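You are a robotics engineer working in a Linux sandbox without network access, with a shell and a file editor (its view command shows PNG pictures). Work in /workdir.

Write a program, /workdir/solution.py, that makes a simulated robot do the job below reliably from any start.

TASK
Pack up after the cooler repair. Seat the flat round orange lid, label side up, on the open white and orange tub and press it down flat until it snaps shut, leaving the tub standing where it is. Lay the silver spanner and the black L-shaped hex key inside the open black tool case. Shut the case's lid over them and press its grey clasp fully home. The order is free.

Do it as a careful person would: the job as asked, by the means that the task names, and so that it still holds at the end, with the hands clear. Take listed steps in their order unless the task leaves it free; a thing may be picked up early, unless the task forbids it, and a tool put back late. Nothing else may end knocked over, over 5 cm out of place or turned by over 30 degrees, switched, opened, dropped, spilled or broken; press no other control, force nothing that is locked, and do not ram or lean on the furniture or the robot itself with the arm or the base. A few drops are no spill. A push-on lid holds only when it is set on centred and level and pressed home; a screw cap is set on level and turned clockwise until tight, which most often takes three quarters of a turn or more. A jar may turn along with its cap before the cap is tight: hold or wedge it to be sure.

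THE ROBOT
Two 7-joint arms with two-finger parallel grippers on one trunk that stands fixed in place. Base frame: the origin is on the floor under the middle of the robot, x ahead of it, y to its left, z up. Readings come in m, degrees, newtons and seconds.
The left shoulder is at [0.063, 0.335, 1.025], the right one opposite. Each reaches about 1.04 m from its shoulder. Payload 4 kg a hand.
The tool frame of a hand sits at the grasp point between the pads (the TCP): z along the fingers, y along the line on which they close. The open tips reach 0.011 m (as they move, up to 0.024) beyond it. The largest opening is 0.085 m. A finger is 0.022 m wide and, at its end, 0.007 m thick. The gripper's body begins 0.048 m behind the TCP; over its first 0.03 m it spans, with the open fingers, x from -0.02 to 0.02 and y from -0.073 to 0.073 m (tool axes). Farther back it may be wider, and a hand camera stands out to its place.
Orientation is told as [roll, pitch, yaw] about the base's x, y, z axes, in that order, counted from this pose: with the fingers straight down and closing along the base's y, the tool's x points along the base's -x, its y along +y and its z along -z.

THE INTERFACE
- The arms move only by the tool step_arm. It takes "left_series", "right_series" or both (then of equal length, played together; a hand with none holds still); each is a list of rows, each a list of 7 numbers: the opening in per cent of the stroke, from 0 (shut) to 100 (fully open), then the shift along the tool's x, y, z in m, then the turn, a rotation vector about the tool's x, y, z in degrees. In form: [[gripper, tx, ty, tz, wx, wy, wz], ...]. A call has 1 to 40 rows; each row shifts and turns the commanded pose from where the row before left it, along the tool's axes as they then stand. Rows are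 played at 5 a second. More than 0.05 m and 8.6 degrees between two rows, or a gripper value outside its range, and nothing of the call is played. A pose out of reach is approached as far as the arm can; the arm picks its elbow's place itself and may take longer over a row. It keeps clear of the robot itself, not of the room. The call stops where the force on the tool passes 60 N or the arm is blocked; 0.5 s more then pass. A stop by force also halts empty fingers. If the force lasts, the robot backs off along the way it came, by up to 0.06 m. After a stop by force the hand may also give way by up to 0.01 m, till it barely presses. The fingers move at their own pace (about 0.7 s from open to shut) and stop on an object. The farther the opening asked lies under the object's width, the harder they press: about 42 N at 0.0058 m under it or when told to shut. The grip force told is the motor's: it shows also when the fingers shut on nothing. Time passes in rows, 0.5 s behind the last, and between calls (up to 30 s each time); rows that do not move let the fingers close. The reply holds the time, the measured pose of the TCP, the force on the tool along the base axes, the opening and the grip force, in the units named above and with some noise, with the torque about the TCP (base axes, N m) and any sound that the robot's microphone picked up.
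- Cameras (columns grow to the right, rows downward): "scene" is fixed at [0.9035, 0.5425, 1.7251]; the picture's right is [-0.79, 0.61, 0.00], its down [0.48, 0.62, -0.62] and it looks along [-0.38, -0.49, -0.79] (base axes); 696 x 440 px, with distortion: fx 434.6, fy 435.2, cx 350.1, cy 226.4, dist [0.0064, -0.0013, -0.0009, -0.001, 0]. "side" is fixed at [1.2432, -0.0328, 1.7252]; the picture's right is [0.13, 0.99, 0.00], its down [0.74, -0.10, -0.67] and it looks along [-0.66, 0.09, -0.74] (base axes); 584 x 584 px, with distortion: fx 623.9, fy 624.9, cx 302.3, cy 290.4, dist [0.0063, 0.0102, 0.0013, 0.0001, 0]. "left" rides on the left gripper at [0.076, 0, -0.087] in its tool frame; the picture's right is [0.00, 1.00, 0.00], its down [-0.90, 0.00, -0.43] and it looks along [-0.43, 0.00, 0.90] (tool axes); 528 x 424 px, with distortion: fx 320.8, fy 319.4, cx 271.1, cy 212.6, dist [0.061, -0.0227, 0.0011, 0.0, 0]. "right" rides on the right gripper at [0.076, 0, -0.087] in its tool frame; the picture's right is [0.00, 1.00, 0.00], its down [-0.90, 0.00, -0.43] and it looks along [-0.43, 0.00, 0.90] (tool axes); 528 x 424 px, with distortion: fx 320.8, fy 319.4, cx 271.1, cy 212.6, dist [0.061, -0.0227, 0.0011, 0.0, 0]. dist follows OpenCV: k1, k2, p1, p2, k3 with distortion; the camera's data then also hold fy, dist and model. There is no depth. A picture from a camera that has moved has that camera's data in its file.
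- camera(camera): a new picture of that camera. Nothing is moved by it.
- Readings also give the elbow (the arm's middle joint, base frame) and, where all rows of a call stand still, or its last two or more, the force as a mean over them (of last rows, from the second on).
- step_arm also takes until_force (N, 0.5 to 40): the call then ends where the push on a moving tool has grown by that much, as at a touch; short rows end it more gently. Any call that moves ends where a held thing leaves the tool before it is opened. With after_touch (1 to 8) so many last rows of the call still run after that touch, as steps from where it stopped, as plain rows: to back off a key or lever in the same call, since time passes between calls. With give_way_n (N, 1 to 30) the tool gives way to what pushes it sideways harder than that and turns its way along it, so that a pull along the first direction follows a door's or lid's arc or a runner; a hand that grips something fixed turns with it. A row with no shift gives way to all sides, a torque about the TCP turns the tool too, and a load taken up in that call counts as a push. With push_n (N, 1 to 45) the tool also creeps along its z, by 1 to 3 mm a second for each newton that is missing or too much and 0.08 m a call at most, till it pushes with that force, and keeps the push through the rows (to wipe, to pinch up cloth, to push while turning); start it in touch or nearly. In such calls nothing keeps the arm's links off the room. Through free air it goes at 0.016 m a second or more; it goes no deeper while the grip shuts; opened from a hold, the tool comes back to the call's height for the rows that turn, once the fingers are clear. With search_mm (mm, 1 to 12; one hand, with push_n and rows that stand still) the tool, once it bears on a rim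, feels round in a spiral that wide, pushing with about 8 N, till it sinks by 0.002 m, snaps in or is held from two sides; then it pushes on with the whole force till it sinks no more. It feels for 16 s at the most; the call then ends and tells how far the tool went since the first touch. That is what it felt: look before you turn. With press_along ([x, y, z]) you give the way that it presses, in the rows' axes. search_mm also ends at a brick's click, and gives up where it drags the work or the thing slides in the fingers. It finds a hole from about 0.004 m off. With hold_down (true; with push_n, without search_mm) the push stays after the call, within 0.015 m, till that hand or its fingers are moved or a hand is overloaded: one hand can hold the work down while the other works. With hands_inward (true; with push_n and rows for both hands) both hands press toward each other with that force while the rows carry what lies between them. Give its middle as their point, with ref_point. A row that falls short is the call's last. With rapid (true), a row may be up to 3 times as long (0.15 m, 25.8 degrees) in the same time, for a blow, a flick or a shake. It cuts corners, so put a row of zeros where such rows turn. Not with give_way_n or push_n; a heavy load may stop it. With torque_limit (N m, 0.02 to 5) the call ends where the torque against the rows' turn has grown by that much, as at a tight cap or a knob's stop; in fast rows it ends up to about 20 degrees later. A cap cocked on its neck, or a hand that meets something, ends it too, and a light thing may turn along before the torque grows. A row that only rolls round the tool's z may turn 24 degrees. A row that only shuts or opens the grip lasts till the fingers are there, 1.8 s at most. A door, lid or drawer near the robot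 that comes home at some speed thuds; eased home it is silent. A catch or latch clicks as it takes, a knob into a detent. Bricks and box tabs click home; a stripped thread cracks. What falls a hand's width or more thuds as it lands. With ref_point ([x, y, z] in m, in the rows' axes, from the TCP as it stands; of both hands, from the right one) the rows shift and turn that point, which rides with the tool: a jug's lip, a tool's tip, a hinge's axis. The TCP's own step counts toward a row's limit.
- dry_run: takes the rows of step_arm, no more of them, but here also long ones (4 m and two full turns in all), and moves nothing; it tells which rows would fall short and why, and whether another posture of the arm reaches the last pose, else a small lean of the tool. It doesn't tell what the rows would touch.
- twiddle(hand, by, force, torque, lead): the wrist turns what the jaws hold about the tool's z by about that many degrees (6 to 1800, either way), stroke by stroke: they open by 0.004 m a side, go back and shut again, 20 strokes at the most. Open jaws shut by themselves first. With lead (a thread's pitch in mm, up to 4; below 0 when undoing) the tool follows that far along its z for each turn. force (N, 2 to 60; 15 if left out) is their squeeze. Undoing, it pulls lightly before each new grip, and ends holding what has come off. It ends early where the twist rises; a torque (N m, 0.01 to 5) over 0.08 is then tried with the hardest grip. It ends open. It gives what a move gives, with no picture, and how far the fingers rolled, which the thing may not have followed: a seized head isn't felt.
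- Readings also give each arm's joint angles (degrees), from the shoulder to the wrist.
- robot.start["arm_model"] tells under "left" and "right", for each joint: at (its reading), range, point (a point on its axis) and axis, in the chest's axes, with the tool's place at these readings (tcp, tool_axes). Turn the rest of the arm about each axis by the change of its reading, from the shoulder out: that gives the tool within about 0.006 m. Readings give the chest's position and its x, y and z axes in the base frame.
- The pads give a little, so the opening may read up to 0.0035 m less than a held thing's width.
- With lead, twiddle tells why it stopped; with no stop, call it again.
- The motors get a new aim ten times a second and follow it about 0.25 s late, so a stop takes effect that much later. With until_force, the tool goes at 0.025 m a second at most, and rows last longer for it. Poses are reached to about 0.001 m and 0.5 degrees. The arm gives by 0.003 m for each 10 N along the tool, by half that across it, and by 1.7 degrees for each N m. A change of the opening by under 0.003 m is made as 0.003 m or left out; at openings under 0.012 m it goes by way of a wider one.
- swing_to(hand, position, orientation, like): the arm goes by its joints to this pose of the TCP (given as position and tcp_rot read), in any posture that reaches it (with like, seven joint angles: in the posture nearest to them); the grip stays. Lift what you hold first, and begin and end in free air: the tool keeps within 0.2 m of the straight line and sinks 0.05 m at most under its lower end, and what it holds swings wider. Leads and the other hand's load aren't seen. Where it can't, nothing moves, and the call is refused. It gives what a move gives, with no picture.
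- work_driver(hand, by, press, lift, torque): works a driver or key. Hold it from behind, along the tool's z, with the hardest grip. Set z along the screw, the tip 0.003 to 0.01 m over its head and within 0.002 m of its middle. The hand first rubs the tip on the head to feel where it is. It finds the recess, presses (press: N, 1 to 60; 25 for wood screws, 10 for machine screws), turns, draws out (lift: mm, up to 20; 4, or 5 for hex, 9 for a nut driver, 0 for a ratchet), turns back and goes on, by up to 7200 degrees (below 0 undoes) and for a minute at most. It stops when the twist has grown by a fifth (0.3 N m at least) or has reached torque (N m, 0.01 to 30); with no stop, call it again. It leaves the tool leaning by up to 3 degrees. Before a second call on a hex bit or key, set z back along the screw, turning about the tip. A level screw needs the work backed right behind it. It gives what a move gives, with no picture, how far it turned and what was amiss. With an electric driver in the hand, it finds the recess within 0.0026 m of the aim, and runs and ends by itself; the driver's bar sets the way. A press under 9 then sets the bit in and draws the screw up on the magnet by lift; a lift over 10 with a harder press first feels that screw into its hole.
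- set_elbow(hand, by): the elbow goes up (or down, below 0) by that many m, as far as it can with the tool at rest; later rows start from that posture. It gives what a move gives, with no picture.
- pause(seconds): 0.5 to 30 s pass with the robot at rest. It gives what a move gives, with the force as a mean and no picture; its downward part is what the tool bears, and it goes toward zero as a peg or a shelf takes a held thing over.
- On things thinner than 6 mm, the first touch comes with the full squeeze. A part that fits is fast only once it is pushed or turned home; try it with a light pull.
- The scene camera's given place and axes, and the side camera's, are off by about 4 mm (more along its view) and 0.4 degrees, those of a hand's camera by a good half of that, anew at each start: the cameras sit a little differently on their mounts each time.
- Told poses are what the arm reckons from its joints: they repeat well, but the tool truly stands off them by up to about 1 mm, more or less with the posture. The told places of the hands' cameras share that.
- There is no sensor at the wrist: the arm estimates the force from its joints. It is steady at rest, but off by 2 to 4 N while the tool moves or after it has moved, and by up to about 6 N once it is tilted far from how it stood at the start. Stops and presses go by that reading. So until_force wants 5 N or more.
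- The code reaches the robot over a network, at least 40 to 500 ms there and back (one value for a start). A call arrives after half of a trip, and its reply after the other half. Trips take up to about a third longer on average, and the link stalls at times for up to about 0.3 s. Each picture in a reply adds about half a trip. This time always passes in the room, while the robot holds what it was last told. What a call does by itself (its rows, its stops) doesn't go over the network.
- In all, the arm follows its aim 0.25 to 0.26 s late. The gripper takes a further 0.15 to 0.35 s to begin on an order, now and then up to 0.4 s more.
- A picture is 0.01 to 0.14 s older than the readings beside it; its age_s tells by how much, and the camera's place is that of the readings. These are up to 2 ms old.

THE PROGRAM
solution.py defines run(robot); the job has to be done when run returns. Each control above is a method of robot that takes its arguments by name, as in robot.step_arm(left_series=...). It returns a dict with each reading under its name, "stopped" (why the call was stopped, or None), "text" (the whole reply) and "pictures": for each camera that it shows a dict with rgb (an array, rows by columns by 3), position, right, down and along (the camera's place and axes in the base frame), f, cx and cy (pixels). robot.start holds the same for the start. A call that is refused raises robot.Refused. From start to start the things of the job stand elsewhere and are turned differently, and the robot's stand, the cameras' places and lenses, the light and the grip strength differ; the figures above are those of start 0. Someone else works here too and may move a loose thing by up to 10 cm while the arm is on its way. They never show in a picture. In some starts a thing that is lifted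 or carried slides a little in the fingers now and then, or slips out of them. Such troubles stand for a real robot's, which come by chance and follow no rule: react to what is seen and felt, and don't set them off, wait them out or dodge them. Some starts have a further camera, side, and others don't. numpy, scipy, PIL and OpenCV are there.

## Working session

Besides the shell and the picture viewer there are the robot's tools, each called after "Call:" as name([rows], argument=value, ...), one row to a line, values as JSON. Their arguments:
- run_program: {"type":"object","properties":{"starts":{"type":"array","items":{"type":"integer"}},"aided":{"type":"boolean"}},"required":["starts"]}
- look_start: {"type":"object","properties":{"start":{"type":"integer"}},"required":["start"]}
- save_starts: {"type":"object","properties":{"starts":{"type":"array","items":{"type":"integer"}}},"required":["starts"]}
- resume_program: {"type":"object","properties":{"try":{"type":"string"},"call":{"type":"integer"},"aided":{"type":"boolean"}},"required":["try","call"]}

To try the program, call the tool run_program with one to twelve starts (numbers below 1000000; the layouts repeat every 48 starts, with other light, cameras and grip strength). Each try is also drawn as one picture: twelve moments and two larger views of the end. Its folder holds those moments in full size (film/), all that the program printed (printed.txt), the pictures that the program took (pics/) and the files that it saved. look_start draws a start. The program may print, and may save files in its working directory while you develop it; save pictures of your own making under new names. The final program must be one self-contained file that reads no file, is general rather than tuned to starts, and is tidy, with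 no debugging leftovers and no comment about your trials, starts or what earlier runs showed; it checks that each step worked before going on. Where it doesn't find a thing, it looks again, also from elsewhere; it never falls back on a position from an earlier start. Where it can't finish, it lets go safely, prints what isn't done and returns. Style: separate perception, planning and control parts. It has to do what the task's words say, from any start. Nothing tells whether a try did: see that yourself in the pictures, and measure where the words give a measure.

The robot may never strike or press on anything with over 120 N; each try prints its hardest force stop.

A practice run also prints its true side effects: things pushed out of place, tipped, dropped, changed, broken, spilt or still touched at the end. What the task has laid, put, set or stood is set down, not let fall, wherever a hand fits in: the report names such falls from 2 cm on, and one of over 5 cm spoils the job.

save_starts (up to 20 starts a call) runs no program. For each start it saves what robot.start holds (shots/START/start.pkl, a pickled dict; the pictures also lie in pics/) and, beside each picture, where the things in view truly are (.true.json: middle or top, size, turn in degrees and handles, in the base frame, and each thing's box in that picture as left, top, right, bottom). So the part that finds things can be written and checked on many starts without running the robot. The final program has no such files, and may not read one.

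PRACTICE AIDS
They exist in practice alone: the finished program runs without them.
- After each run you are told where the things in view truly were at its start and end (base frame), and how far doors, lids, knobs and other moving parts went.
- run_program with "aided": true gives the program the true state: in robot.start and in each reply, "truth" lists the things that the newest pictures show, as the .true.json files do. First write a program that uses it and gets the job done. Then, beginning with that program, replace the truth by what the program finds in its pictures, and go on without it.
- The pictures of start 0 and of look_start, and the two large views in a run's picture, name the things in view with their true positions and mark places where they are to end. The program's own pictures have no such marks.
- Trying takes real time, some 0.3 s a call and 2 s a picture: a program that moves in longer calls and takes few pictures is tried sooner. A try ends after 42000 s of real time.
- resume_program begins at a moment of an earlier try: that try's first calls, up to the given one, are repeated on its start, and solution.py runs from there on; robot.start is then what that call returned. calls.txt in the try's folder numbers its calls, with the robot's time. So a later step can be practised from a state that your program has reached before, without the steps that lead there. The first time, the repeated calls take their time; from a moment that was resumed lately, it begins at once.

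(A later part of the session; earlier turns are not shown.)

```bash
cd /workdir && sed -n 440,880p src/p3*.py
```

```text
            yield Option(abs(lean) / 40 + 15 * abs(off_middle) + 80 * max(0.008 - room, 0), hand,
                         [backed_off(grip, 0.11), grip, lifted_tool(tool, grip)], opening,
                         ("bench", "case") if at_case else ("bench",), lean=lean, side=side, off_middle=off_middle)


def tool_load(tool, grip):
    """Balls for the held tool, in the hand's axes."""
    centres = (tool.outline() + UP * (tool.level + 0.003) - grip.p) @ grip.R
    return np.column_stack([centres, np.full(len(centres), 0.011)])


def carrying_ways(case, a, b):
    """Corner points of ways between two poses: straight, or else round an end of the case's lid, or over it."""
    def rises(R):
        """Straight up, or back along the fingers."""
        return [(OVER_LID - CARRY_HEIGHT) * way / way[2] for way in (UP, R[:, 2])]

    yield [a.p, b.p]
    if case.lid().distance(np.linspace(a.p, b.p, 12)).min() < 0.15:
        hinge, height = Case.HINGE[0], a.p[2] - BENCH
        faces = [np.sign((pose.p - case.origin) @ case.axes[:, 0] - hinge) for pose in (a, b)]
        for side, gap in itertools.product((1, -1), (0.06, 0.09, 0.125)):
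            corners = [case.at(hinge + 0.6 * gap * face, side * (Case.HALF[1] + gap), height) for face in faces]
            yield [a.p, *corners, b.p]
        starts = [a.p] + [case.at(hinge - 0.12, y, height) for y in (-0.06, 0.06)]
        for start, up, down in itertools.product(starts, rises(a.R), rises(b.R)):
            yield [a.p, start, start + up, b.p + down, b.p]


def fall_risk(bench, corners):
    """What a slip on this way would cost: a thing that falls far may bounce off the bench."""
    points = np.linspace(corners[:-1], corners[1:], 8)
    heights = points[..., 2] - BENCH
    near_edge = np.clip(1 - bench.depth(points) / (0.04 + 0.5 * heights), 0, 1.5)
    return (0.5 + 5 * heights + 30 * near_edge ** 2).mean(0) @ np.linalg.norm(np.diff(corners, axis=0), axis=1)


def turning_along(corners, R, angle):
    """Poses at these points that turn evenly about the vertical, from R on by the angle."""
    lengths = np.cumsum(np.linalg.norm(np.diff(corners, axis=0, prepend=corners[:1]), axis=1) + 1e-6)
    return [Pose(p, yawed(angle * length / lengths[-1]) @ R) for p, length in zip(corners, lengths)]


def tool_place_options(planner, scene, hand, tool, grip, places, level, costs_of):
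    """Ways to carry the lifted tool to one of the places, whose level is given, and to lay it flat there."""
    arm, other_arm = planner.arms[hand], planner.other_arm(hand)
    now = arm.forward(planner.postures[hand])[0]
    lifted = shifted(now, (lifted_tool(tool, grip).p[2] - now.p[2]) * UP)
    drawn_in = shifted(lifted, 0.07 * heading(yaw_of(arm.shoulder - now.p)))
    holding = dict(opening=tool_opening(tool.kind), touches=("bench", "case", "case handle", "clasp"),
                   load=tool_load(tool, grip), begun=True)
    for spin in range(0, 360, 15):
        R = yawed(spin) @ grip.R
        angle = wrapped(yaw_of(R[:, 1]) - yaw_of(now.R[:, 1]))
        poses = [Pose(p, R) for p in places + yawed(spin) @ (grip.p - tool.origin) + (level - tool.level) * UP]
        stretch = arm.stretch(poses)
        outlines = places[:, None] + (tool.outline() - tool.origin) @ yawed(spin).T
        costs = costs_of(outlines, tool.yaw + spin) + 15 * np.maximum(stretch - 0.68, 0) + abs(angle) / 400
        likely = [i for i in np.argsort(costs) if np.isfinite(costs[i]) and stretch[i] < planner.LONGEST - 0.01][:60]
        if not likely:
            continue
        rooms = planner.hand_gaps(Option(0, hand, [], **holding), [poses[i] for i in likely], other_arm).min(0)
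        for cost, i in sorted(zip(costs[likely] + planner.crowding(rooms), likely))[:min(2, sum(rooms > 0))]:
            over = shifted(poses[i], (CARRY_HEIGHT - level) * UP)
            for start in (lifted, drawn_in):
                for corners in carrying_ways(scene.case, start, over):
                    way = [now, *turning_along(np.array(corners), yawed(-angle) @ R, angle)]
                    yield Option(costs[i] + fall_risk(scene.bench, np.array([now.p, *corners])), hand,
                                 [*way, poses[i], over, backed_off(over, 0.08)], laid=tool.put(places[i], spin),
                                 **holding)


def room_between(outlines, tools):
    """How far each outline is from the nearest of these tools."""
    taken = np.vstack([tool.outline() for tool in tools] + [np.zeros(3)])
    return np.linalg.norm(outlines[:, :, None] - taken, axis=-1).min((1, 2))


def room_on_bench(outlines, scene, kind):
    """How far each outline of this kind of tool is from the bench's edge and from all that is on the bench."""
    rooms = [block.distance(outlines).min(1) for block in scene.standing() + scene.clutter]
    others = [other for other in scene.tools.values() if other.kind is not kind]
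    return np.min([*rooms, room_between(outlines, others), scene.bench.depth(outlines).min(1)], axis=0)


def stowing_options(planner, scene, hand, tool, grip):
    """Places on the case's floor, clear of its walls and of the tool that lies there."""
    case, stowed = scene.case, scene.stowed.values()
    spots = np.array(list(itertools.product(np.linspace(-0.06, 0.06, 9), np.linspace(-0.09, 0.09, 13), [0])))
    places = case.at(spots)

    def costs_of(outlines, _):
        to_walls, to_tools = case.room_inside(outlines), room_between(outlines, stowed)
        costs = (30 * np.maximum(0.04 - to_walls, 0) + 20 * np.maximum(0.055 - to_tools, 0) + 2 * (to_tools < 0.032)
                 + 6 * np.maximum(0.02 - spots[:, 0], 0) + 4 * np.maximum(0.16 - scene.bench.depth(places), 0)
                 + (0 if stowed else 4 * np.maximum(0.045 - np.abs(spots[:, 1]), 0)))
        return np.where(to_walls < 0.018, np.inf, costs)

    return tool_place_options(planner, scene, hand, tool, grip, places, Case.FLOOR, costs_of)


def relay_options(planner, scene, hand, tool, grip):
    """Free places on the bench from which the hand nearer to the case can take the tool."""
    shoulder = min((arm.shoulder for arm in planner.arms.values()), key=lambda p: level_gap(p, scene.case.origin))
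    places = work_area(0.0, 0.03).reshape(-1, 3)
    places = places[np.linalg.norm((places - shoulder)[:, :2], axis=1) < 0.66]
    away = (places - shoulder)[:, :2]

    def costs_of(outlines, yaw):
        room = room_on_bench(outlines, scene, tool.kind)
        costs = (20 * np.maximum(0.06 - room, 0) + 5 * np.maximum(np.linalg.norm(away, axis=1) - 0.52, 0)
                 + np.abs(wrapped(yaw - yaw_of(away.T), 180)) / 90)
        return np.where(room < 0.03, np.inf, costs)

    return tool_place_options(planner, scene, hand, tool, grip, places, 0.0, costs_of)


def plan_tool_transfer(planner, scene, tool, placing):
    """A grip on the tool with which it can also be laid down in one of placing's ways."""
    def places(option, planner):
        return placing(planner, scene, option.hand, tool, option.poses[1])

    def reaches_places(option):
        return planner.within_reach(option) and next(places(option, planner), None) is not None

    found = []
    for grip in itertools.islice(planner.plans(filter(reaches_places, tool_grip_options(tool, scene))), 16):
        if found and (grip.cost + 0.9 > min(found)[0] or len(found) > 3 and min(found)[0] < 4):
            break
        later = planner.supposing(grip.hand, grip.postures[-1])
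        place = later.best(places(grip, later))
        if place:
            found.append((grip.cost + place.cost, len(found), grip))
    return min(found)[2] if found else None


RAKE_OPENING = 0.04


def raking_options(planner, scene, tool):
    """The open finger tips come down behind the tool and draw it sideways toward the arm."""
    for hand, far, lean in itertools.product(HANDS, (0.09, 0.06, 0.035), (20, 30, 40, 48)):
        outward = tool.axes[:, 1] * np.sign(tool.axes[:, 1] @ (tool.origin - planner.arms[hand].shoulder))
        if room_on_bench(tool.outline()[None] - far * outward, scene, tool.kind) > 0.025:
            R = tool_axes(leaning(lean, yaw_of(outward)), outward)
            behind = tool.kind.grip_width / 2 + 0.012
            down, drawn = (tip_on(tool.origin + x * outward + 0.001 * UP, R, RAKE_OPENING) for x in (behind, -far))
            above = shifted(down, 0.02 * UP)
            off = shifted(drawn, 0.012 * outward + 0.015 * UP)
            yield Option(lean / 50 + 15 * (0.09 - far), hand,
                         [backed_off(above, 0.1), above, down, drawn, off, backed_off(off, 0.1)],
                         RAKE_OPENING, ("bench",))


def sweeping_options(planner, scene, tool):
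    """A finger tip passes just over the case's wall, and pushes the tool's upper end sideways."""
    case, outline = scene.case, tool.outline()
    if not scene.may_lean(tool):
        return
    borne = max(outline[case.is_over_wall(outline, 0.002)], key=lambda point: level_gap(point, tool.origin))
    borne = on_bench(*(0.9 * borne + 0.1 * tool.origin)[:2], Case.WALL + 0.0025)
    inward = tool.axes[:, 1] * np.sign(tool.axes[:, 1] @ (case.origin - borne))
    for extra, way in ((0, inward), (1, -inward)):
        for option in stroke_options(planner, [borne - 0.03 * way, borne + 0.05 * way], ("case",)):
            option.cost += extra
            yield option


def freeing_options(planner, scene, tool):
    """A finger tip bears on the tool near one end, and draws it to where it has room and is in reach."""
    def room(outlines):
        return room_on_bench(outlines, scene, tool.kind)

    shifts = np.vstack([far * heading(np.arange(0, 360, 20)) for far in np.arange(0.03, 0.18, 0.02)])
    start, *rooms = (room(tool.outline() + part * shifts[:, None]) for part in (0, 0.33, 0.66, 1))
    reach = np.min([np.linalg.norm((tool.origin + shifts - arm.shoulder)[:, :2], axis=1)
                    for arm in planner.arms.values()], axis=0)
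    costs = 40 * np.maximum(0.045 - rooms[-1], 0) + 4 * np.linalg.norm(shifts, axis=1) + 10 * np.maximum(reach - 0.6, 0)
    costs[(rooms[-1] < 0.012) | (np.min(rooms, axis=0) < np.minimum(start, 0.015) - 0.002)] = np.inf
    for point, i in itertools.product(tool.near_ends(), np.argsort(costs)[:min(5, np.isfinite(costs).sum())]):
        for option in stroke_options(planner, [point, point + shifts[i]], ("bench",)):
            option.cost += costs[i] + 30 * max(0.04 - room(point[None, None])[0], 0)
            yield option


# ---------------------------------------------------------------- ways to shut the case

STRADDLE_OPENING = 0.046


def straddle_poses(case, side, z, radius, flip):
    """The open fingers take the lid's side edge between them, lower it and draw out from under it."""
    outward = side * case.axes[:, 1]
    nearly_shut = np.degrees((0.003 + 0.014 / np.hypot(z[0], z[1])) / radius)
    openings = np.linspace(np.mean(Case.STAYS_OPEN), nearly_shut, 11)
    poses = []
    for opening, play, depth in zip(openings, [0.017, 0.008] + [0] * 9, [0.028] + [0.02] * 10):
        along, _, over = case.lid_axes(opening).T
        edge = case.at(Case.HINGE) + radius * along + Case.HALF[1] * outward - 0.002 * over
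        y = unit(np.cross(z, along))
        y *= np.sign(y @ over)
        tcp = edge + (STRADDLE_OPENING / 2 - play) * y + (depth - tip_reach(STRADDLE_OPENING)) * z
        poses.append(Pose(tcp, np.column_stack([np.cross(flip * y, z), flip * y, z])))
    sliding_off = shifted(poses[-1], 0.026 * outward)
    return [backed_off(poses[0], 0.09), *poses, sliding_off, backed_off(sliding_off, 0.08)], openings


def lowering_options(case):
    body = hand_balls(STRADDLE_OPENING)[FINGER_BALLS:]
    for side, lean, swivel, radius, flip in itertools.product(
            (1, -1), (42, 52, 62), (0, -18, 18, -35, 35), (0.17, 0.13, 0.1), (1, -1)):
        z = leaning(lean, case.yaw - side * 90 + swivel)
        poses, openings = straddle_poses(case, side, z, radius, flip)
        balls = carried(body, poses[1:-2])
        room = min((case.lid(opening).distance(b[:, :3]) - b[:, 3]).min() for opening, b in zip(openings, balls))
        if room > 0.004:
            for hand in HANDS:
                yield Option(abs(lean - 55) / 40 + (swivel / 40) ** 2 + 8 * (0.17 - radius), hand, poses,
                             STRADDLE_OPENING, ("case", "case handle"), Case.LIDS)


PINCH_OPENING = 0.043


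def clasp_pose(case, R, out, up):
    """The pose in which the finger tips' edge toward the case is this far out and up from the clasp's pivot."""
    ahead = case.axes[:, 0]
    side = np.sign(R[:, 0] @ ahead) * FINGER_HALF_WIDTH * R[:, 0]
    return Pose(case.at(Case.CLASP) + out * ahead + up * UP + side - tip_reach(0.02) * R[:, 2], R)


def clasp_axes(case, lean, side):
    return tool_axes(leaning(lean, case.yaw), side * case.axes[:, 0])


def clasp_lift(case, lean, side):
    """The fingers come down beside the open flap, pinch it, and raise it along its arc."""
    R, slope = clasp_axes(case, lean, side), np.tan(np.radians(max(lean, 0)))
    out = max(0.0195 + 0.007 * slope, 0.007 + 0.03 * slope)
    up = 2 * FINGER_HALF_WIDTH * sin(max(-lean, 0)) - 0.008     # the tips' lower edge just clears the bench
    arc = [clasp_pose(case, R, out - 0.025 * (1 - cos(t)), up + 0.025 * sin(t)) for t in range(0, 51, 10)]
    return [shifted(arc[0], 0.035 * UP), *arc]


def clasp_push(case, lean, side):
    """Where the shut fingers stand before the raised flap, too low to ride over it."""
    return clasp_pose(case, clasp_axes(case, lean, side), 0.04, 0.013)


def clasp_options(case):
    for hand, lean, side in itertools.product(HANDS, (0, -12, -24, 10, 18, 24, 29), (1, -1)):
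        lift, push = clasp_lift(case, lean, side), clasp_push(case, lean, side)
        hover = backed_off(lift[1], 0.1)
        poses = [hover, *lift, shifted(push, 0.006 * case.axes[:, 0]), shifted(push, -0.024 * case.axes[:, 0])]
        slant = abs(lean - side * 21)   # of the camera's sight of the flap
        cost = (max(lean, 0) / 22) ** 2 + abs(lean) / 60 + 0.4 * (lean < 0) + (slant / 60) ** 2
        yield Option(cost, hand, poses, PINCH_OPENING, ("bench", "clasp"), ("case", *Case.LIDS), lean=lean, side=side)


def holding_poses(case, back, R):
    touch = tip_on(case.at(-back, 0, Case.TOP), R)
    return [backed_off(touch, 0.1), shifted(touch, 0.015 * UP), touch]


def holding_options(planner, hand, case):
    """The other hand's finger tips hold the shut lid down, in line with the clasp."""
    for back in (0.01, 0.04, 0.06):
        point = case.at(-back, 0, Case.TOP)
        for cost, R in fingertip_axes(planner, hand, point, (0, 20, 33, 45, 54), (0, -30, 30, -60, 60)):
            yield Option(0.6 * cost + 5 * back, hand, holding_poses(case, back, R),
                         touches=("case", *Case.LIDS), back=back)


def plan_clasping(planner, case):
    """A way for one hand at the clasp that leaves the other room to hold the case."""
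    found = []
    for pinch in itertools.islice(planner.plans(clasp_options(case)), 5):
        if found and pinch.cost + 0.8 > min(found)[0]:
            break
        hold = plan_holding(planner, pinch, case)
        if hold:
            found.append((pinch.cost + hold.cost, len(found), pinch))
    return min(found)[2] if found else None


def plan_holding(planner, pinch, case):
    later = planner.supposing(pinch.hand, pinch.postures[0]).reserving(pinch)
    return later.best(holding_options(planner, other_hand(pinch.hand), case))


DRAG_OPENING = 0.06


def case_drag_options(planner, case, shift):
    """Both finger tips, wide apart, bear on the shut case and slide it without turning it."""
    top = case.at(0, 0, Case.TOP)
    for hand, lean, swivel in itertools.product(HANDS, (0, 20, 32, 42, 50), (0, -30, 30)):
        outward = yaw_of(top - planner.arms[hand].shoulder) + swivel
        down = tip_on(top, tool_axes(leaning(lean, outward), heading(outward)), DRAG_OPENING)
        there = shifted(down, shift)
        yield Option(lean / 50 + abs(swivel) / 200, hand,
                     [backed_off(down, 0.11), shifted(down, 0.015 * UP), down, there, shifted(there, 0.03 * UP),
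                      backed_off(there, 0.11)], DRAG_OPENING, ("case", *Case.LIDS))


def plan_case_shift(planner, scene):
    """The least shift of the case that brings its clasp within easy reach; None if there is none.

    A stiff clasp is brought nearer, where both arms push harder.
    """
    case, others = scene.case, scene.standing(but=("case", "clasp")) + scene.clutter
    inward = yaw_of(on_bench(0.2, 0) - case.origin)

    def room(shift):
        points = case.at(np.mgrid[-0.1:0.135:0.029, -0.165:0.135:0.029, :1].reshape(3, -1).T) + shift
        return min(*(block.distance(points).min() for block in others), scene.bench.depth(points).min() + 0.03)

    found, least_room = [], min(0.015, room(np.zeros(3)) - 0.002)
    for far, swivel in [(0, 0), *itertools.product((0.04, 0.08, 0.12, 0.16), (0, -40, 40))]:
        shift = far * heading(inward + swivel)
        if found and min(found)[0] < 2.6 + 6 * far:
            break
        if min(room(part * shift) for part in (0.33, 0.66, 1)) > least_room:
            there = case.put(*(case.origin + shift)[:2], case.yaw)
            pinch = plan_clasping(planner.with_blocks(there.blocks()), there)
            if pinch:
                firmness = min(planner.arms[pinch.hand].firmest_push(there.at(Case.CLASP)),
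                               planner.arms[other_hand(pinch.hand)].firmest_push(there.origin))
                weakness = 0.4 * max(55 - firmness, 0) * scene.clasp_is_stiff
                found.append((pinch.cost + weakness + 6 * far + (far > 0), tuple(shift)))
    return np.array(min(found)[1]) if found else None


# ---------------------------------------------------------------- ways to put the lid on the tub

OVER_EDGE = 0.028   # the lid's middle stays this far inside the bench's edge
LID_BITE, LID_OPENING = 0.012, 0.038


def lid_grip_pose(bench, lid, yaw, roll):
    """Level fingers, one over the other, on the rim that juts over the bench's edge."""
    z = heading(bench.yaw + yaw)
    tips = lid - (LID_RADIUS - LID_BITE) * heading(bench.yaw + np.clip(yaw, -27, 27))
    tips[2] = BENCH + 0.0058
    return Pose(tips - tip_reach(LID_HEIGHT) * z, np.column_stack([np.cross(roll * UP, z), roll * UP, z]))


def rolling_over(pose):
    """The hand turns half round its fingers, with its camera going over the top."""
    return [Pose(pose.p, pose.R @ yawed(angle * np.sign(pose.R[2, 1]))) for angle in (90, 180)]


def lid_grip_options(bench, lid, upturned):
    inward = bench.axes[:, 0]
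    for hand, yaw, roll in itertools.product(HANDS, (0, *range(15, 76, 10), *range(-15, -76, -10)), (1, -1)):
        grip = lid_grip_pose(bench, lid, yaw, roll)
        lifted = [shifted(grip, up * UP + far * inward) for up, far in ((0.024, 0), (0.06, 0.02), (0.095, 0.05))]
        if upturned:
            lifted += rolling_over(lifted[-1])
        yield Option((max(abs(yaw) - 35, 0) / 25) ** 2, hand, [backed_off(grip, 0.05), grip, *lifted],
                     LID_OPENING, ("bench",), ("lid",))


def label_in_hand(lid, upturned, grip):
    """The middle of the lid's label in the axes of the hand that grips it."""
    return np.array([*(lid - grip.p)[:2], LID_HEIGHT / 2 * (-1 if upturned else 1)]) @ grip.R


def lid_load(in_hand):
    """Balls for the lid, whose label's middle is at in_hand in the tool's axes."""
    angles = np.arange(0, 360, 30)
    centres = in_hand * (1, 0, 1) + 0.051 * np.column_stack([cos(angles), 0 * angles, sin(angles)])
    return np.column_stack([centres, np.full(len(centres), 0.009)])


def lid_place_poses(tub, in_hand, R):
    """The lid is laid on the rim as near the middle as the lower finger lets it, then pushed on."""
    z, tip = R[:, 2], tip_reach(LID_HEIGHT)
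    aside = np.clip(abs(in_hand[0]) - FINGER_HALF_WIDTH, 0, TUB_RADIUS)
    short = np.sqrt((TUB_RADIUS + 0.005) ** 2 - aside ** 2) - (in_hand[2] - tip)
    laid = Pose(tub - short * z - R @ (in_hand * (1, 0, 1)) + (LID_HEIGHT / 2 + 0.0007) * UP, R)
    pushed = Pose(tub - (LID_RADIUS - 0.002 + tip_reach(0)) * z + 0.003 * UP, R)
    before = shifted(pushed, -(short + 0.018) * z - 0.006 * UP)     # the tipped lid's near edge rises as it goes
    above = shifted(laid, 0.025 * UP)
    return [shifted(above, 0.045 * UP - 0.125 * z), above, laid, backed_off(laid, 0.035), before, pushed,
            shifted(before, 0.04 * UP - 0.05 * z)]


def lid_place_options(hand, tub, in_hand, R):
    for spin in range(-180, 180, 12):
        yield Option(abs(spin) / 200, hand, lid_place_poses(tub, in_hand, yawed(spin) @ R), LID_OPENING,
                     ("tub",), load=lid_load(in_hand))


def plan_watching(planner, placing, tub, avoid=()):
    """A place for the other hand's camera that sees the tub and the lid that is brought to it."""
    watcher = other_hand(placing.hand)
    options = viewing_options(planner.supposing(placing.hand, placing.postures[0]), tub, [watcher], avoid)
    return planner.reserving(placing).best(options)


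def plan_lid_grip(planner, scene, lid):
    """A grip on the lid, as it juts over the edge at this place, from which it can be taken to the tub."""
    found = []
    for grip in itertools.islice(planner.plans(lid_grip_options(scene.bench, lid, scene.lid_upturned)), 6):
        if found and grip.cost + 0.5 > min(found)[0]:
            break
        later = planner.supposing(grip.hand, grip.postures[-1]).with_blocks({"lid": None})
        in_hand = label_in_hand(lid, scene.lid_upturned, grip.poses[1])
        place = later.best(lid_place_options(grip.hand, scene.tub, in_hand, grip.poses[-1].R))
        if place:
            found.append((grip.cost + place.cost + (place.route is not None), len(found), grip))
    if not found:
        return None
    total, _, grip = min(found)
    grip.cost = total
    return grip


def plan_lid_slide(planner, scene):
    """The place on the bench's edge to which the lid can be slid, and from which it can be taken."""
    bench, lid = scene.bench, scene.lid
    in_the_way = scene.standing(but=("lid",)) + scene.clutter
    nearest = lid - (bench.depth(lid) - OVER_EDGE) * bench.axes[:, 0]
    found = []
    for aside in (0, 0.04, -0.04, 0.08, -0.08, 0.13, -0.13, 0.18, -0.18):
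        goal = nearest + aside * bench.axes[:, 1]
        if found and min(found)[0] < 1.6 + 4 * abs(aside):
            break
        rooms = np.min([block.distance(np.linspace(lid, goal, 12)) for block in in_the_way], axis=0)
        if bench.holds(goal + 0.07 * bench.axes[:, 1]) and rooms.min() > min(LID_RADIUS + 0.004, rooms[0] - 0.002):
            grip = plan_lid_grip(planner, scene, goal)
            if grip:
                found.append((grip.cost + 4 * abs(aside), tuple(goal)))
    return np.array(min(found)[1]) if found else None
```

```bash
cd /workdir && sed -n 1,400p src/p4*.py
```

```text
# ================================================================ control

class Setback(Exception):
    """A step did not go as planned. It may be tried again after a new look."""


class Unseen(Setback):
    """A thing that is needed is not in the pictures."""


def planned(plan, purpose):
    if plan is None:
        raise Setback(f"no way to {purpose}")
    return plan


def seen(thing, name):
    if thing is None:
        raise Unseen(f"the {name} is not seen")
    return thing


class Body:
    """The robot's arms, grippers and cameras, with the last readings and each hand's aim."""
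    FAST, BRISK, SLOW, CREEPING = 0.035, 0.018, 0.008, 0.003    # metres a row

    def __init__(self, robot):
        self.robot, self.readings, self.sounds = robot, robot.start, []
        self.arms = {hand: Arm(robot.start, hand) for hand in HANDS}
        self.aims = {hand: self.pose(hand) for hand in HANDS}
        self.openings = dict.fromkeys(HANDS, STROKE)
        self.fixed_cameras = [name for name in robot.start["pictures"] if name not in HANDS]
        self.mounts = defaultdict(lambda: Mount(np.zeros(3), 0.55))     # as told, until a picture shows better
        for camera, picture in robot.start["pictures"].items():
            self.learn_mount(camera, picture)

    def pose(self, hand):
        turned = Rotation.from_euler("xyz", self.readings[hand + "_tcp_rot"], degrees=True)
        return Pose(np.array(self.readings[hand + "_position"]), turned.as_matrix() @ FINGERS_DOWN)

    def posture(self, hand):
        return np.radians(self.readings[hand + "_joint angles"])

    def width(self, hand):
        return self.readings[hand + "_grip_width"]

    def force(self, hand):
        return np.array(self.readings[hand + "_wrist_force"])

    def is_at(self, hand, goal, slack=0.004):
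        pose = self.pose(hand)
        return np.linalg.norm(goal.p - pose.p) < slack and np.linalg.norm(turn_between(pose.R, goal.R)) < 500 * slack

    def learn_mount(self, camera, picture):
        if camera in HANDS and self.width(camera) > STROKE - 0.001 and self.mounts[camera].quality < 0.75:
            self.mounts[camera] = max(self.mounts[camera], find_mount(picture), key=lambda mount: mount.quality)

    def picture(self, camera):
        picture = self.call("camera", camera=camera)["pictures"][camera]
        self.learn_mount(camera, picture)
        return picture

    def balls(self):
        """Balls that fill both hands and arms as they stand."""
        hands = [carried(hand_balls(self.width(hand)), [self.pose(hand)])[0] for hand in HANDS]
        return np.vstack(hands + [self.arms[hand].link_balls(self.posture(hand)) for hand in HANDS])

    def call(self, control, **arguments):
        try:
            return getattr(self.robot, control)(**arguments)
        except self.robot.Refused as refusal:
            raise Setback(f"{control} was refused: {refusal}") from None

    def note(self, reply):
        self.readings = reply
        self.sounds += re.findall(r"heard: (\w+)", reply["text"])

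    def series(self, hand, way):
        """Rows that lead through these poses with the hand's present opening."""
        grip = 100 * self.openings[hand] / STROKE
        return [[float(x) for x in (grip, *(b.p - a.p) @ a.R, *turn_between(a.R, b.R))] for a, b in zip(way, way[1:])]

    def play(self, hand, way, **how):
        """Plays the way's rows, and tells whether they ran to their end."""
        rows = self.series(hand, way)
        for first in range(0, len(rows), 40):
            self.note(self.call("step_arm", **{hand + "_series": rows[first:first + 40]}, **how))
            if self.readings["stopped"]:
                self.aims[hand] = self.pose(hand)
                return False
        self.aims[hand] = way[-1]
        return True

    def can_follow(self, hand, poses):
        """Asks the robot whether the arm reaches all along this way from where it stands."""
        rows = self.series(hand, traced([self.aims[hand], *poses], 0.15, 30))
        return "fall short" not in self.call("dry_run", **{hand + "_series": rows[:40]})["text"]

    def follow(self, hand, poses, pace, **how):
        """Goes through the poses, and tells whether nothing stopped the hand."""
        return self.play(hand, traced([self.aims[hand], *poses], pace, min(8.0, 300 * pace)), **how)

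    def move(self, hand, poses, pace=FAST):
        """A move through free air, which has to arrive."""
        for slack in (0.002, 0.005):
            if not self.follow(hand, poses, pace):
                raise Setback(f"the {hand} hand was stopped: {self.readings['stopped']}")
            if self.is_at(hand, poses[-1], slack):
                return
            self.aims[hand], poses, pace = self.pose(hand), poses[-1:], self.SLOW
        raise Setback(f"the {hand} hand fell short")

    def feel(self, hand, goal, force=6):
        """Goes gently toward the goal, and tells whether it touched something on the way."""
        return not self.follow(hand, [goal], self.CREEPING, until_force=force)

    def press(self, hand, direction, force, rows=6, **how):
        """Presses on the spot, and tells whether the arm could keep the force up."""
        along = (direction @ self.pose(hand).R).tolist()
        kept = self.play(hand, [self.aims[hand]] * (rows + 1), push_n=force, press_along=along, **how)
        self.aims[hand] = self.pose(hand)
        return kept

    def press_briefly(self, hand, direction, force):
        """From a touch, aims so deep that the arm's give makes this force, and comes back."""
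        touch = self.pose(hand)
        deep = shifted(touch, force * self.arms[hand].give(touch.p) * direction)
        self.follow(hand, [deep, deep, touch], self.BRISK)

    def ease_off(self, hand, shift):
        """Leaves a thing that the hand has pressed on, without sliding along it."""
        self.follow(hand, [shifted(self.aims[hand], shift)], self.SLOW)
        self.aims[hand] = self.pose(hand)

    def grip(self, hand, opening):
        if opening != self.openings[hand]:
            self.openings[hand] = opening
            self.play(hand, [self.aims[hand]] * 3)

    def swing(self, hand, goal, like):
        orientation = Rotation.from_matrix(goal.R @ FINGERS_DOWN).as_euler("xyz", degrees=True)
        self.note(self.call("swing_to", hand=hand, position=goal.p.tolist(), orientation=orientation.tolist(),
                            like=np.degrees(like).tolist()))
        if self.readings["stopped"]:
            self.aims[hand] = self.pose(hand)
            raise Setback(f"the {hand} arm was stopped: {self.readings['stopped']}")
        self.aims[hand] = goal

    def travel(self, plan):
        """Goes to the plan's first pose by the plan's route."""
        hand, goal = plan.hand, plan.poses[0]
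        if plan.load is None:
            self.grip(hand, STROKE)
        if plan.route is None:
            self.move(hand, [goal], self.FAST if plan.load is None else self.BRISK)
        else:
            for q in plan.route[:-1]:
                self.swing(hand, self.arms[hand].forward(q)[0], q)
            self.swing(hand, goal, plan.route[-1])


class Station:
    """The robot at the bench: it looks, keeps the scene up to date, and takes its hands to places."""
    VIEWPOINTS = ([("left", 0.44, 0.0)],
                  [("left", 0.58, 0.15), ("left", 0.36, 0.55), ("right", 0.58, -0.15), ("right", 0.4, -0.62)])

    def __init__(self, robot):
        self.body, self.scene = Body(robot), Scene()
        self.at_work = {}   # for each hand, the plan to whose start it went last
        self.failed = []    # plans that ended in a setback; others are preferred
        self.searched = []  # places from which a tool was sought in vain
        self.overviews = []     # the fixed cameras' last pictures of the case

    def view(self, camera):
        picture = self.body.picture(camera)
        return View(picture, self.body.balls(), self.body.mounts[camera].shift, self.scene)

    def planner(self):
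        return Planner(self.body.arms, self.scene, {hand: self.body.posture(hand) for hand in HANDS}, self.failed)

    def go(self, plan):
        """Takes the hand to the plan's start, in a posture from which it can carry the plan out."""
        body, hand = self.body, plan.hand
        self.at_work.pop(hand, None)
        if plan.route is None and not body.can_follow(hand, plan.poses):
            planner = self.planner()
            planner.find_route(plan, planner.other_arm(hand))
        try:
            planned(plan if plan.route or body.can_follow(hand, plan.poses[:1]) else None, f"turn the {hand} arm")
            body.travel(plan)
        except Setback:
            self.failed.append(plan)
            raise
        if len(plan.poses) > 1:
            self.at_work[hand] = plan
        return plan

    def go_by(self, options, purpose):
        return self.go(planned(self.planner().best(options), purpose))

    def park(self, *hands):
        for hand in hands or sorted(HANDS, key=lambda hand: (-self.body.pose(hand).p[2].round(2), hand == "left")):
            options = parking_options(hand)
            if not self.body.is_at(hand, options[0].poses[0], 0.01):
                self.go_by(options, f"draw the {hand} arm back")

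    def withdraw(self):
        """After a setback: the hands let go and leave by the way they came."""
        body = self.body
        for hand, plan in list(self.at_work.items()):
            self.failed.append(plan)
            with contextlib.suppress(Setback):
                if not body.is_at(hand, plan.poses[0], 0.02):
                    if body.width(hand) > body.openings[hand] + 0.002:
                        body.grip(hand, min(body.width(hand) + 0.015, STROKE))
                    body.ease_off(hand, -0.035 * body.pose(hand).R[:, 2])
                    body.move(hand, plan.poses[:1], body.BRISK)
        self.at_work.clear()

    @contextlib.contextmanager
    def forgiving(self, is_done):
        """A setback that comes when the step's aim is met only makes the hands withdraw."""
        try:
            yield
        except Setback:
            if not is_done():
                raise
            self.withdraw()

    def glance(self):
        """Looks over the bench from where the hands are parked."""
        self.park()
        self.take_in([self.view(hand) for hand in HANDS])

    def survey(self, thorough=False):
        """Looks over the bench from more places."""
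        body, scene = self.body, self.scene
        self.park()
        views = [self.view(hand) for hand in HANDS]
        for hand, x, y in self.VIEWPOINTS[0] + self.VIEWPOINTS[1] * thorough:
            self.park(other_hand(hand))
            plan = self.planner().best([Option(0, hand, [survey_pose(y, x)], STROKE)])
            if plan:
                views.append(self.view(self.go(plan).hand))
        self.park()
        if thorough:
            views += [self.view(camera) for camera in body.fixed_cameras]
        scene.bench = seen(scene.bench or find_bench(views), "bench")
        scene.cooler = scene.cooler or find_cooler(views, scene.bench)
        self.take_in(views)
        scene.clutter = find_clutter(views, scene.bench, scene.standing())

    def take_in(self, views):
        scene = self.scene
        others = scene.standing(but=("case", "clasp", "tub", "lid"))
        case = find_case(views, scene.bench, others, scene.case) or find_case(views, scene.bench, others)
        if case:
            scene.move_case(case)
        scene.case_in_sight = case is not None
        scene.lid = find_lid(views, scene)
        if not scene.lid_is_on_tub():
            scene.tub = find_tub(views, scene)
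        elif scene.tub is None or level_gap(scene.tub, scene.lid) > 0.03:
            scene.tub = on_bench(*scene.lid[:2], TUB_HEIGHT)
        scene.lid_upturned = scene.lid is None
        if scene.lid_upturned:
            scene.lid = find_upturned_lid(views, scene)
        known = scene.standing()
        scene.clutter = [block for block in scene.clutter if all(thing.distance(block.centre) > 0.02 for thing in known)]
        tools = [find_tool(views, kind, scene) for kind in TOOLS if kind not in scene.stowed]
        scene.tools = {tool.kind: tool for tool in tools if tool}

    def case(self):
        return seen(self.scene.case if self.scene.case_in_sight else None, "case")

    def check_case(self, hand):
        """Measures the case anew with this hand's camera, and tells how far off it was."""
        scene, before = self.scene, self.scene.case
        case = find_case([self.view(hand)], scene.bench, scene.standing(but=("case", "clasp")), before, True)
        if case is None:
            raise Setback("the case is not seen from close by")
        scene.move_case(case)
        return case.moved_from(before)

    def confirm_case(self, hand):
        """The last look before the hand goes to the case."""
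        if self.check_case(hand) > 0.02:
            raise Setback("the case is not where it was")
        self.scene.case_handled = True

    def case_has_left(self):
        """Whether the fixed cameras show that the case has left its place since they were last asked."""
        before, self.overviews = self.overviews, [self.view(camera) for camera in self.body.fixed_cameras]
        return any(has_left(*pair, self.scene.case) for pair in zip(before, self.overviews))

    def track_case(self, free_hand):
        """Keeps track of the case while the other hand is at work, and tells whether it has moved."""
        if not self.case_has_left():
            return False
        self.go_by(viewing_options(self.planner(), self.scene.case.origin, [free_hand]), "look at the case")
        try:
            return self.check_case(free_hand) > 0.012
        finally:
            self.park(free_hand)

    def look_for(self, kind):
        """The tool, sought from a new side where it was last held, and in the case."""
        place = self.scene.last_held.get(kind, self.case().at(0.02, 0, 0))
        plan = self.go_by(viewing_options(self.planner(), place, avoid=self.searched), f"look for the {kind.name}")
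        view = self.view(plan.hand)
        self.park(plan.hand)
        tool = find_stray_tool(view, kind, self.scene, place)
        if tool is None:
            self.searched.append(view.eye)
        return tool


# ---------------------------------------------------------------- the tools

def holds(body, hand, width):
    return max(width - 0.004, 0.003) < body.width(hand) < width + 0.004


def pick_tool(station, tool, plan):
    """Takes the tool up, and gives it as it lay and the pose in which it was gripped."""
    body, hand, kind = station.body, station.go(plan).hand, tool.kind
    found = find_tool_again(station.view(hand), tool, station.scene)
    if found is None:
        raise Setback(f"the {kind.name} is not where it was")
    off_middle = plan.off_middle
    if "case" in plan.touches:      # the fingers keep their distance from the wall
        off_middle += (tool.origin - found.origin) @ found.axes[:, 0]
        station.scene.case_handled = True
    grip = tool_grip_pose(found, plan.lean, plan.side, off_middle)
    body.grip(hand, plan.opening)
    body.move(hand, [backed_off(grip, 0.02)], body.BRISK)
    if body.feel(hand, grip, 8) and not body.is_at(hand, grip, 0.002):
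        raise Setback(f"the fingers met something over the {kind.name}")
    body.follow(hand, [shifted(grip, -0.004 * UP)], body.CREEPING)     # or the fingers ride up as they shut
    body.grip(hand, 0)
    if holds(body, hand, kind.grip_width):
        body.move(hand, [lifted_tool(found, grip)], body.SLOW)
    if not holds(body, hand, kind.grip_width):
        raise Setback(f"the {kind.name} is not in the fingers")
    del station.at_work[hand]
    return found, grip


def carry_tool(station, hand, tool, grip, placing):
    """Takes the lifted tool to over its place, and on to a new one if the case is moved meanwhile."""
    body = station.body
    station.track_case(other_hand(hand))
    for _ in range(3):
        planner = station.planner()
        plans = itertools.islice(planner.plans(placing(planner, station.scene, hand, tool, grip)), 8)
        plan = next((plan for plan in plans if body.can_follow(hand, plan.poses[1:])), None)
        body.move(hand, planned(plan, f"lay the {tool.kind.name} down").poses[1:-3])
        if not station.track_case(other_hand(hand)):
            return plan
    raise Setback("the case does not stay put")


def lay_tool(body, plan, kind):
    hand, (*_, down, over, away) = plan.hand, plan.poses
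    body.move(hand, [shifted(down, 0.02 * UP)], body.BRISK)
    if not holds(body, hand, kind.grip_width):
        raise Setback(f"the {kind.name} has slipped out")
    if body.feel(hand, down, 8) and not body.is_at(hand, down, 0.012):
        body.move(hand, [over], body.BRISK)
        raise Setback(f"the {kind.name} met something on its way down")
    body.grip(hand, plan.opening)
    body.move(hand, [over, away], body.BRISK)
    return plan.laid


def transfer_tool(station, tool, plan, placing):
    """Picks the tool up and lays it down by one of placing's options; if that fails, on the bench."""
    body, hand, kind = station.body, plan.hand, tool.kind
    tool, grip = pick_tool(station, tool, plan)
    try:
        return lay_tool(body, carry_tool(station, hand, tool, grip, placing), kind)
    except Setback:
        if holds(body, hand, kind.grip_width):
            lay_tool(body, carry_tool(station, hand, tool, grip, relay_options), kind)
        raise
    finally:
        station.scene.last_held[kind] = on_bench(*body.pose(hand).p[:2])


def rake_tool(station, tool, plan):
    body, hand, (_, above, down, drawn, *away) = station.body, station.go(plan).hand, plan.poses
    found = find_tool_again(station.view(hand), tool, station.scene)
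    if found is None or level_gap(found.origin, tool.origin) > 0.008:
        raise Setback(f"the {tool.kind.name} is not where it was")
    body.grip(hand, plan.opening)
    body.move(hand, [above], body.BRISK)
    body.feel(hand, down)
    body.follow(hand, [drawn], body.SLOW, until_force=12)
```

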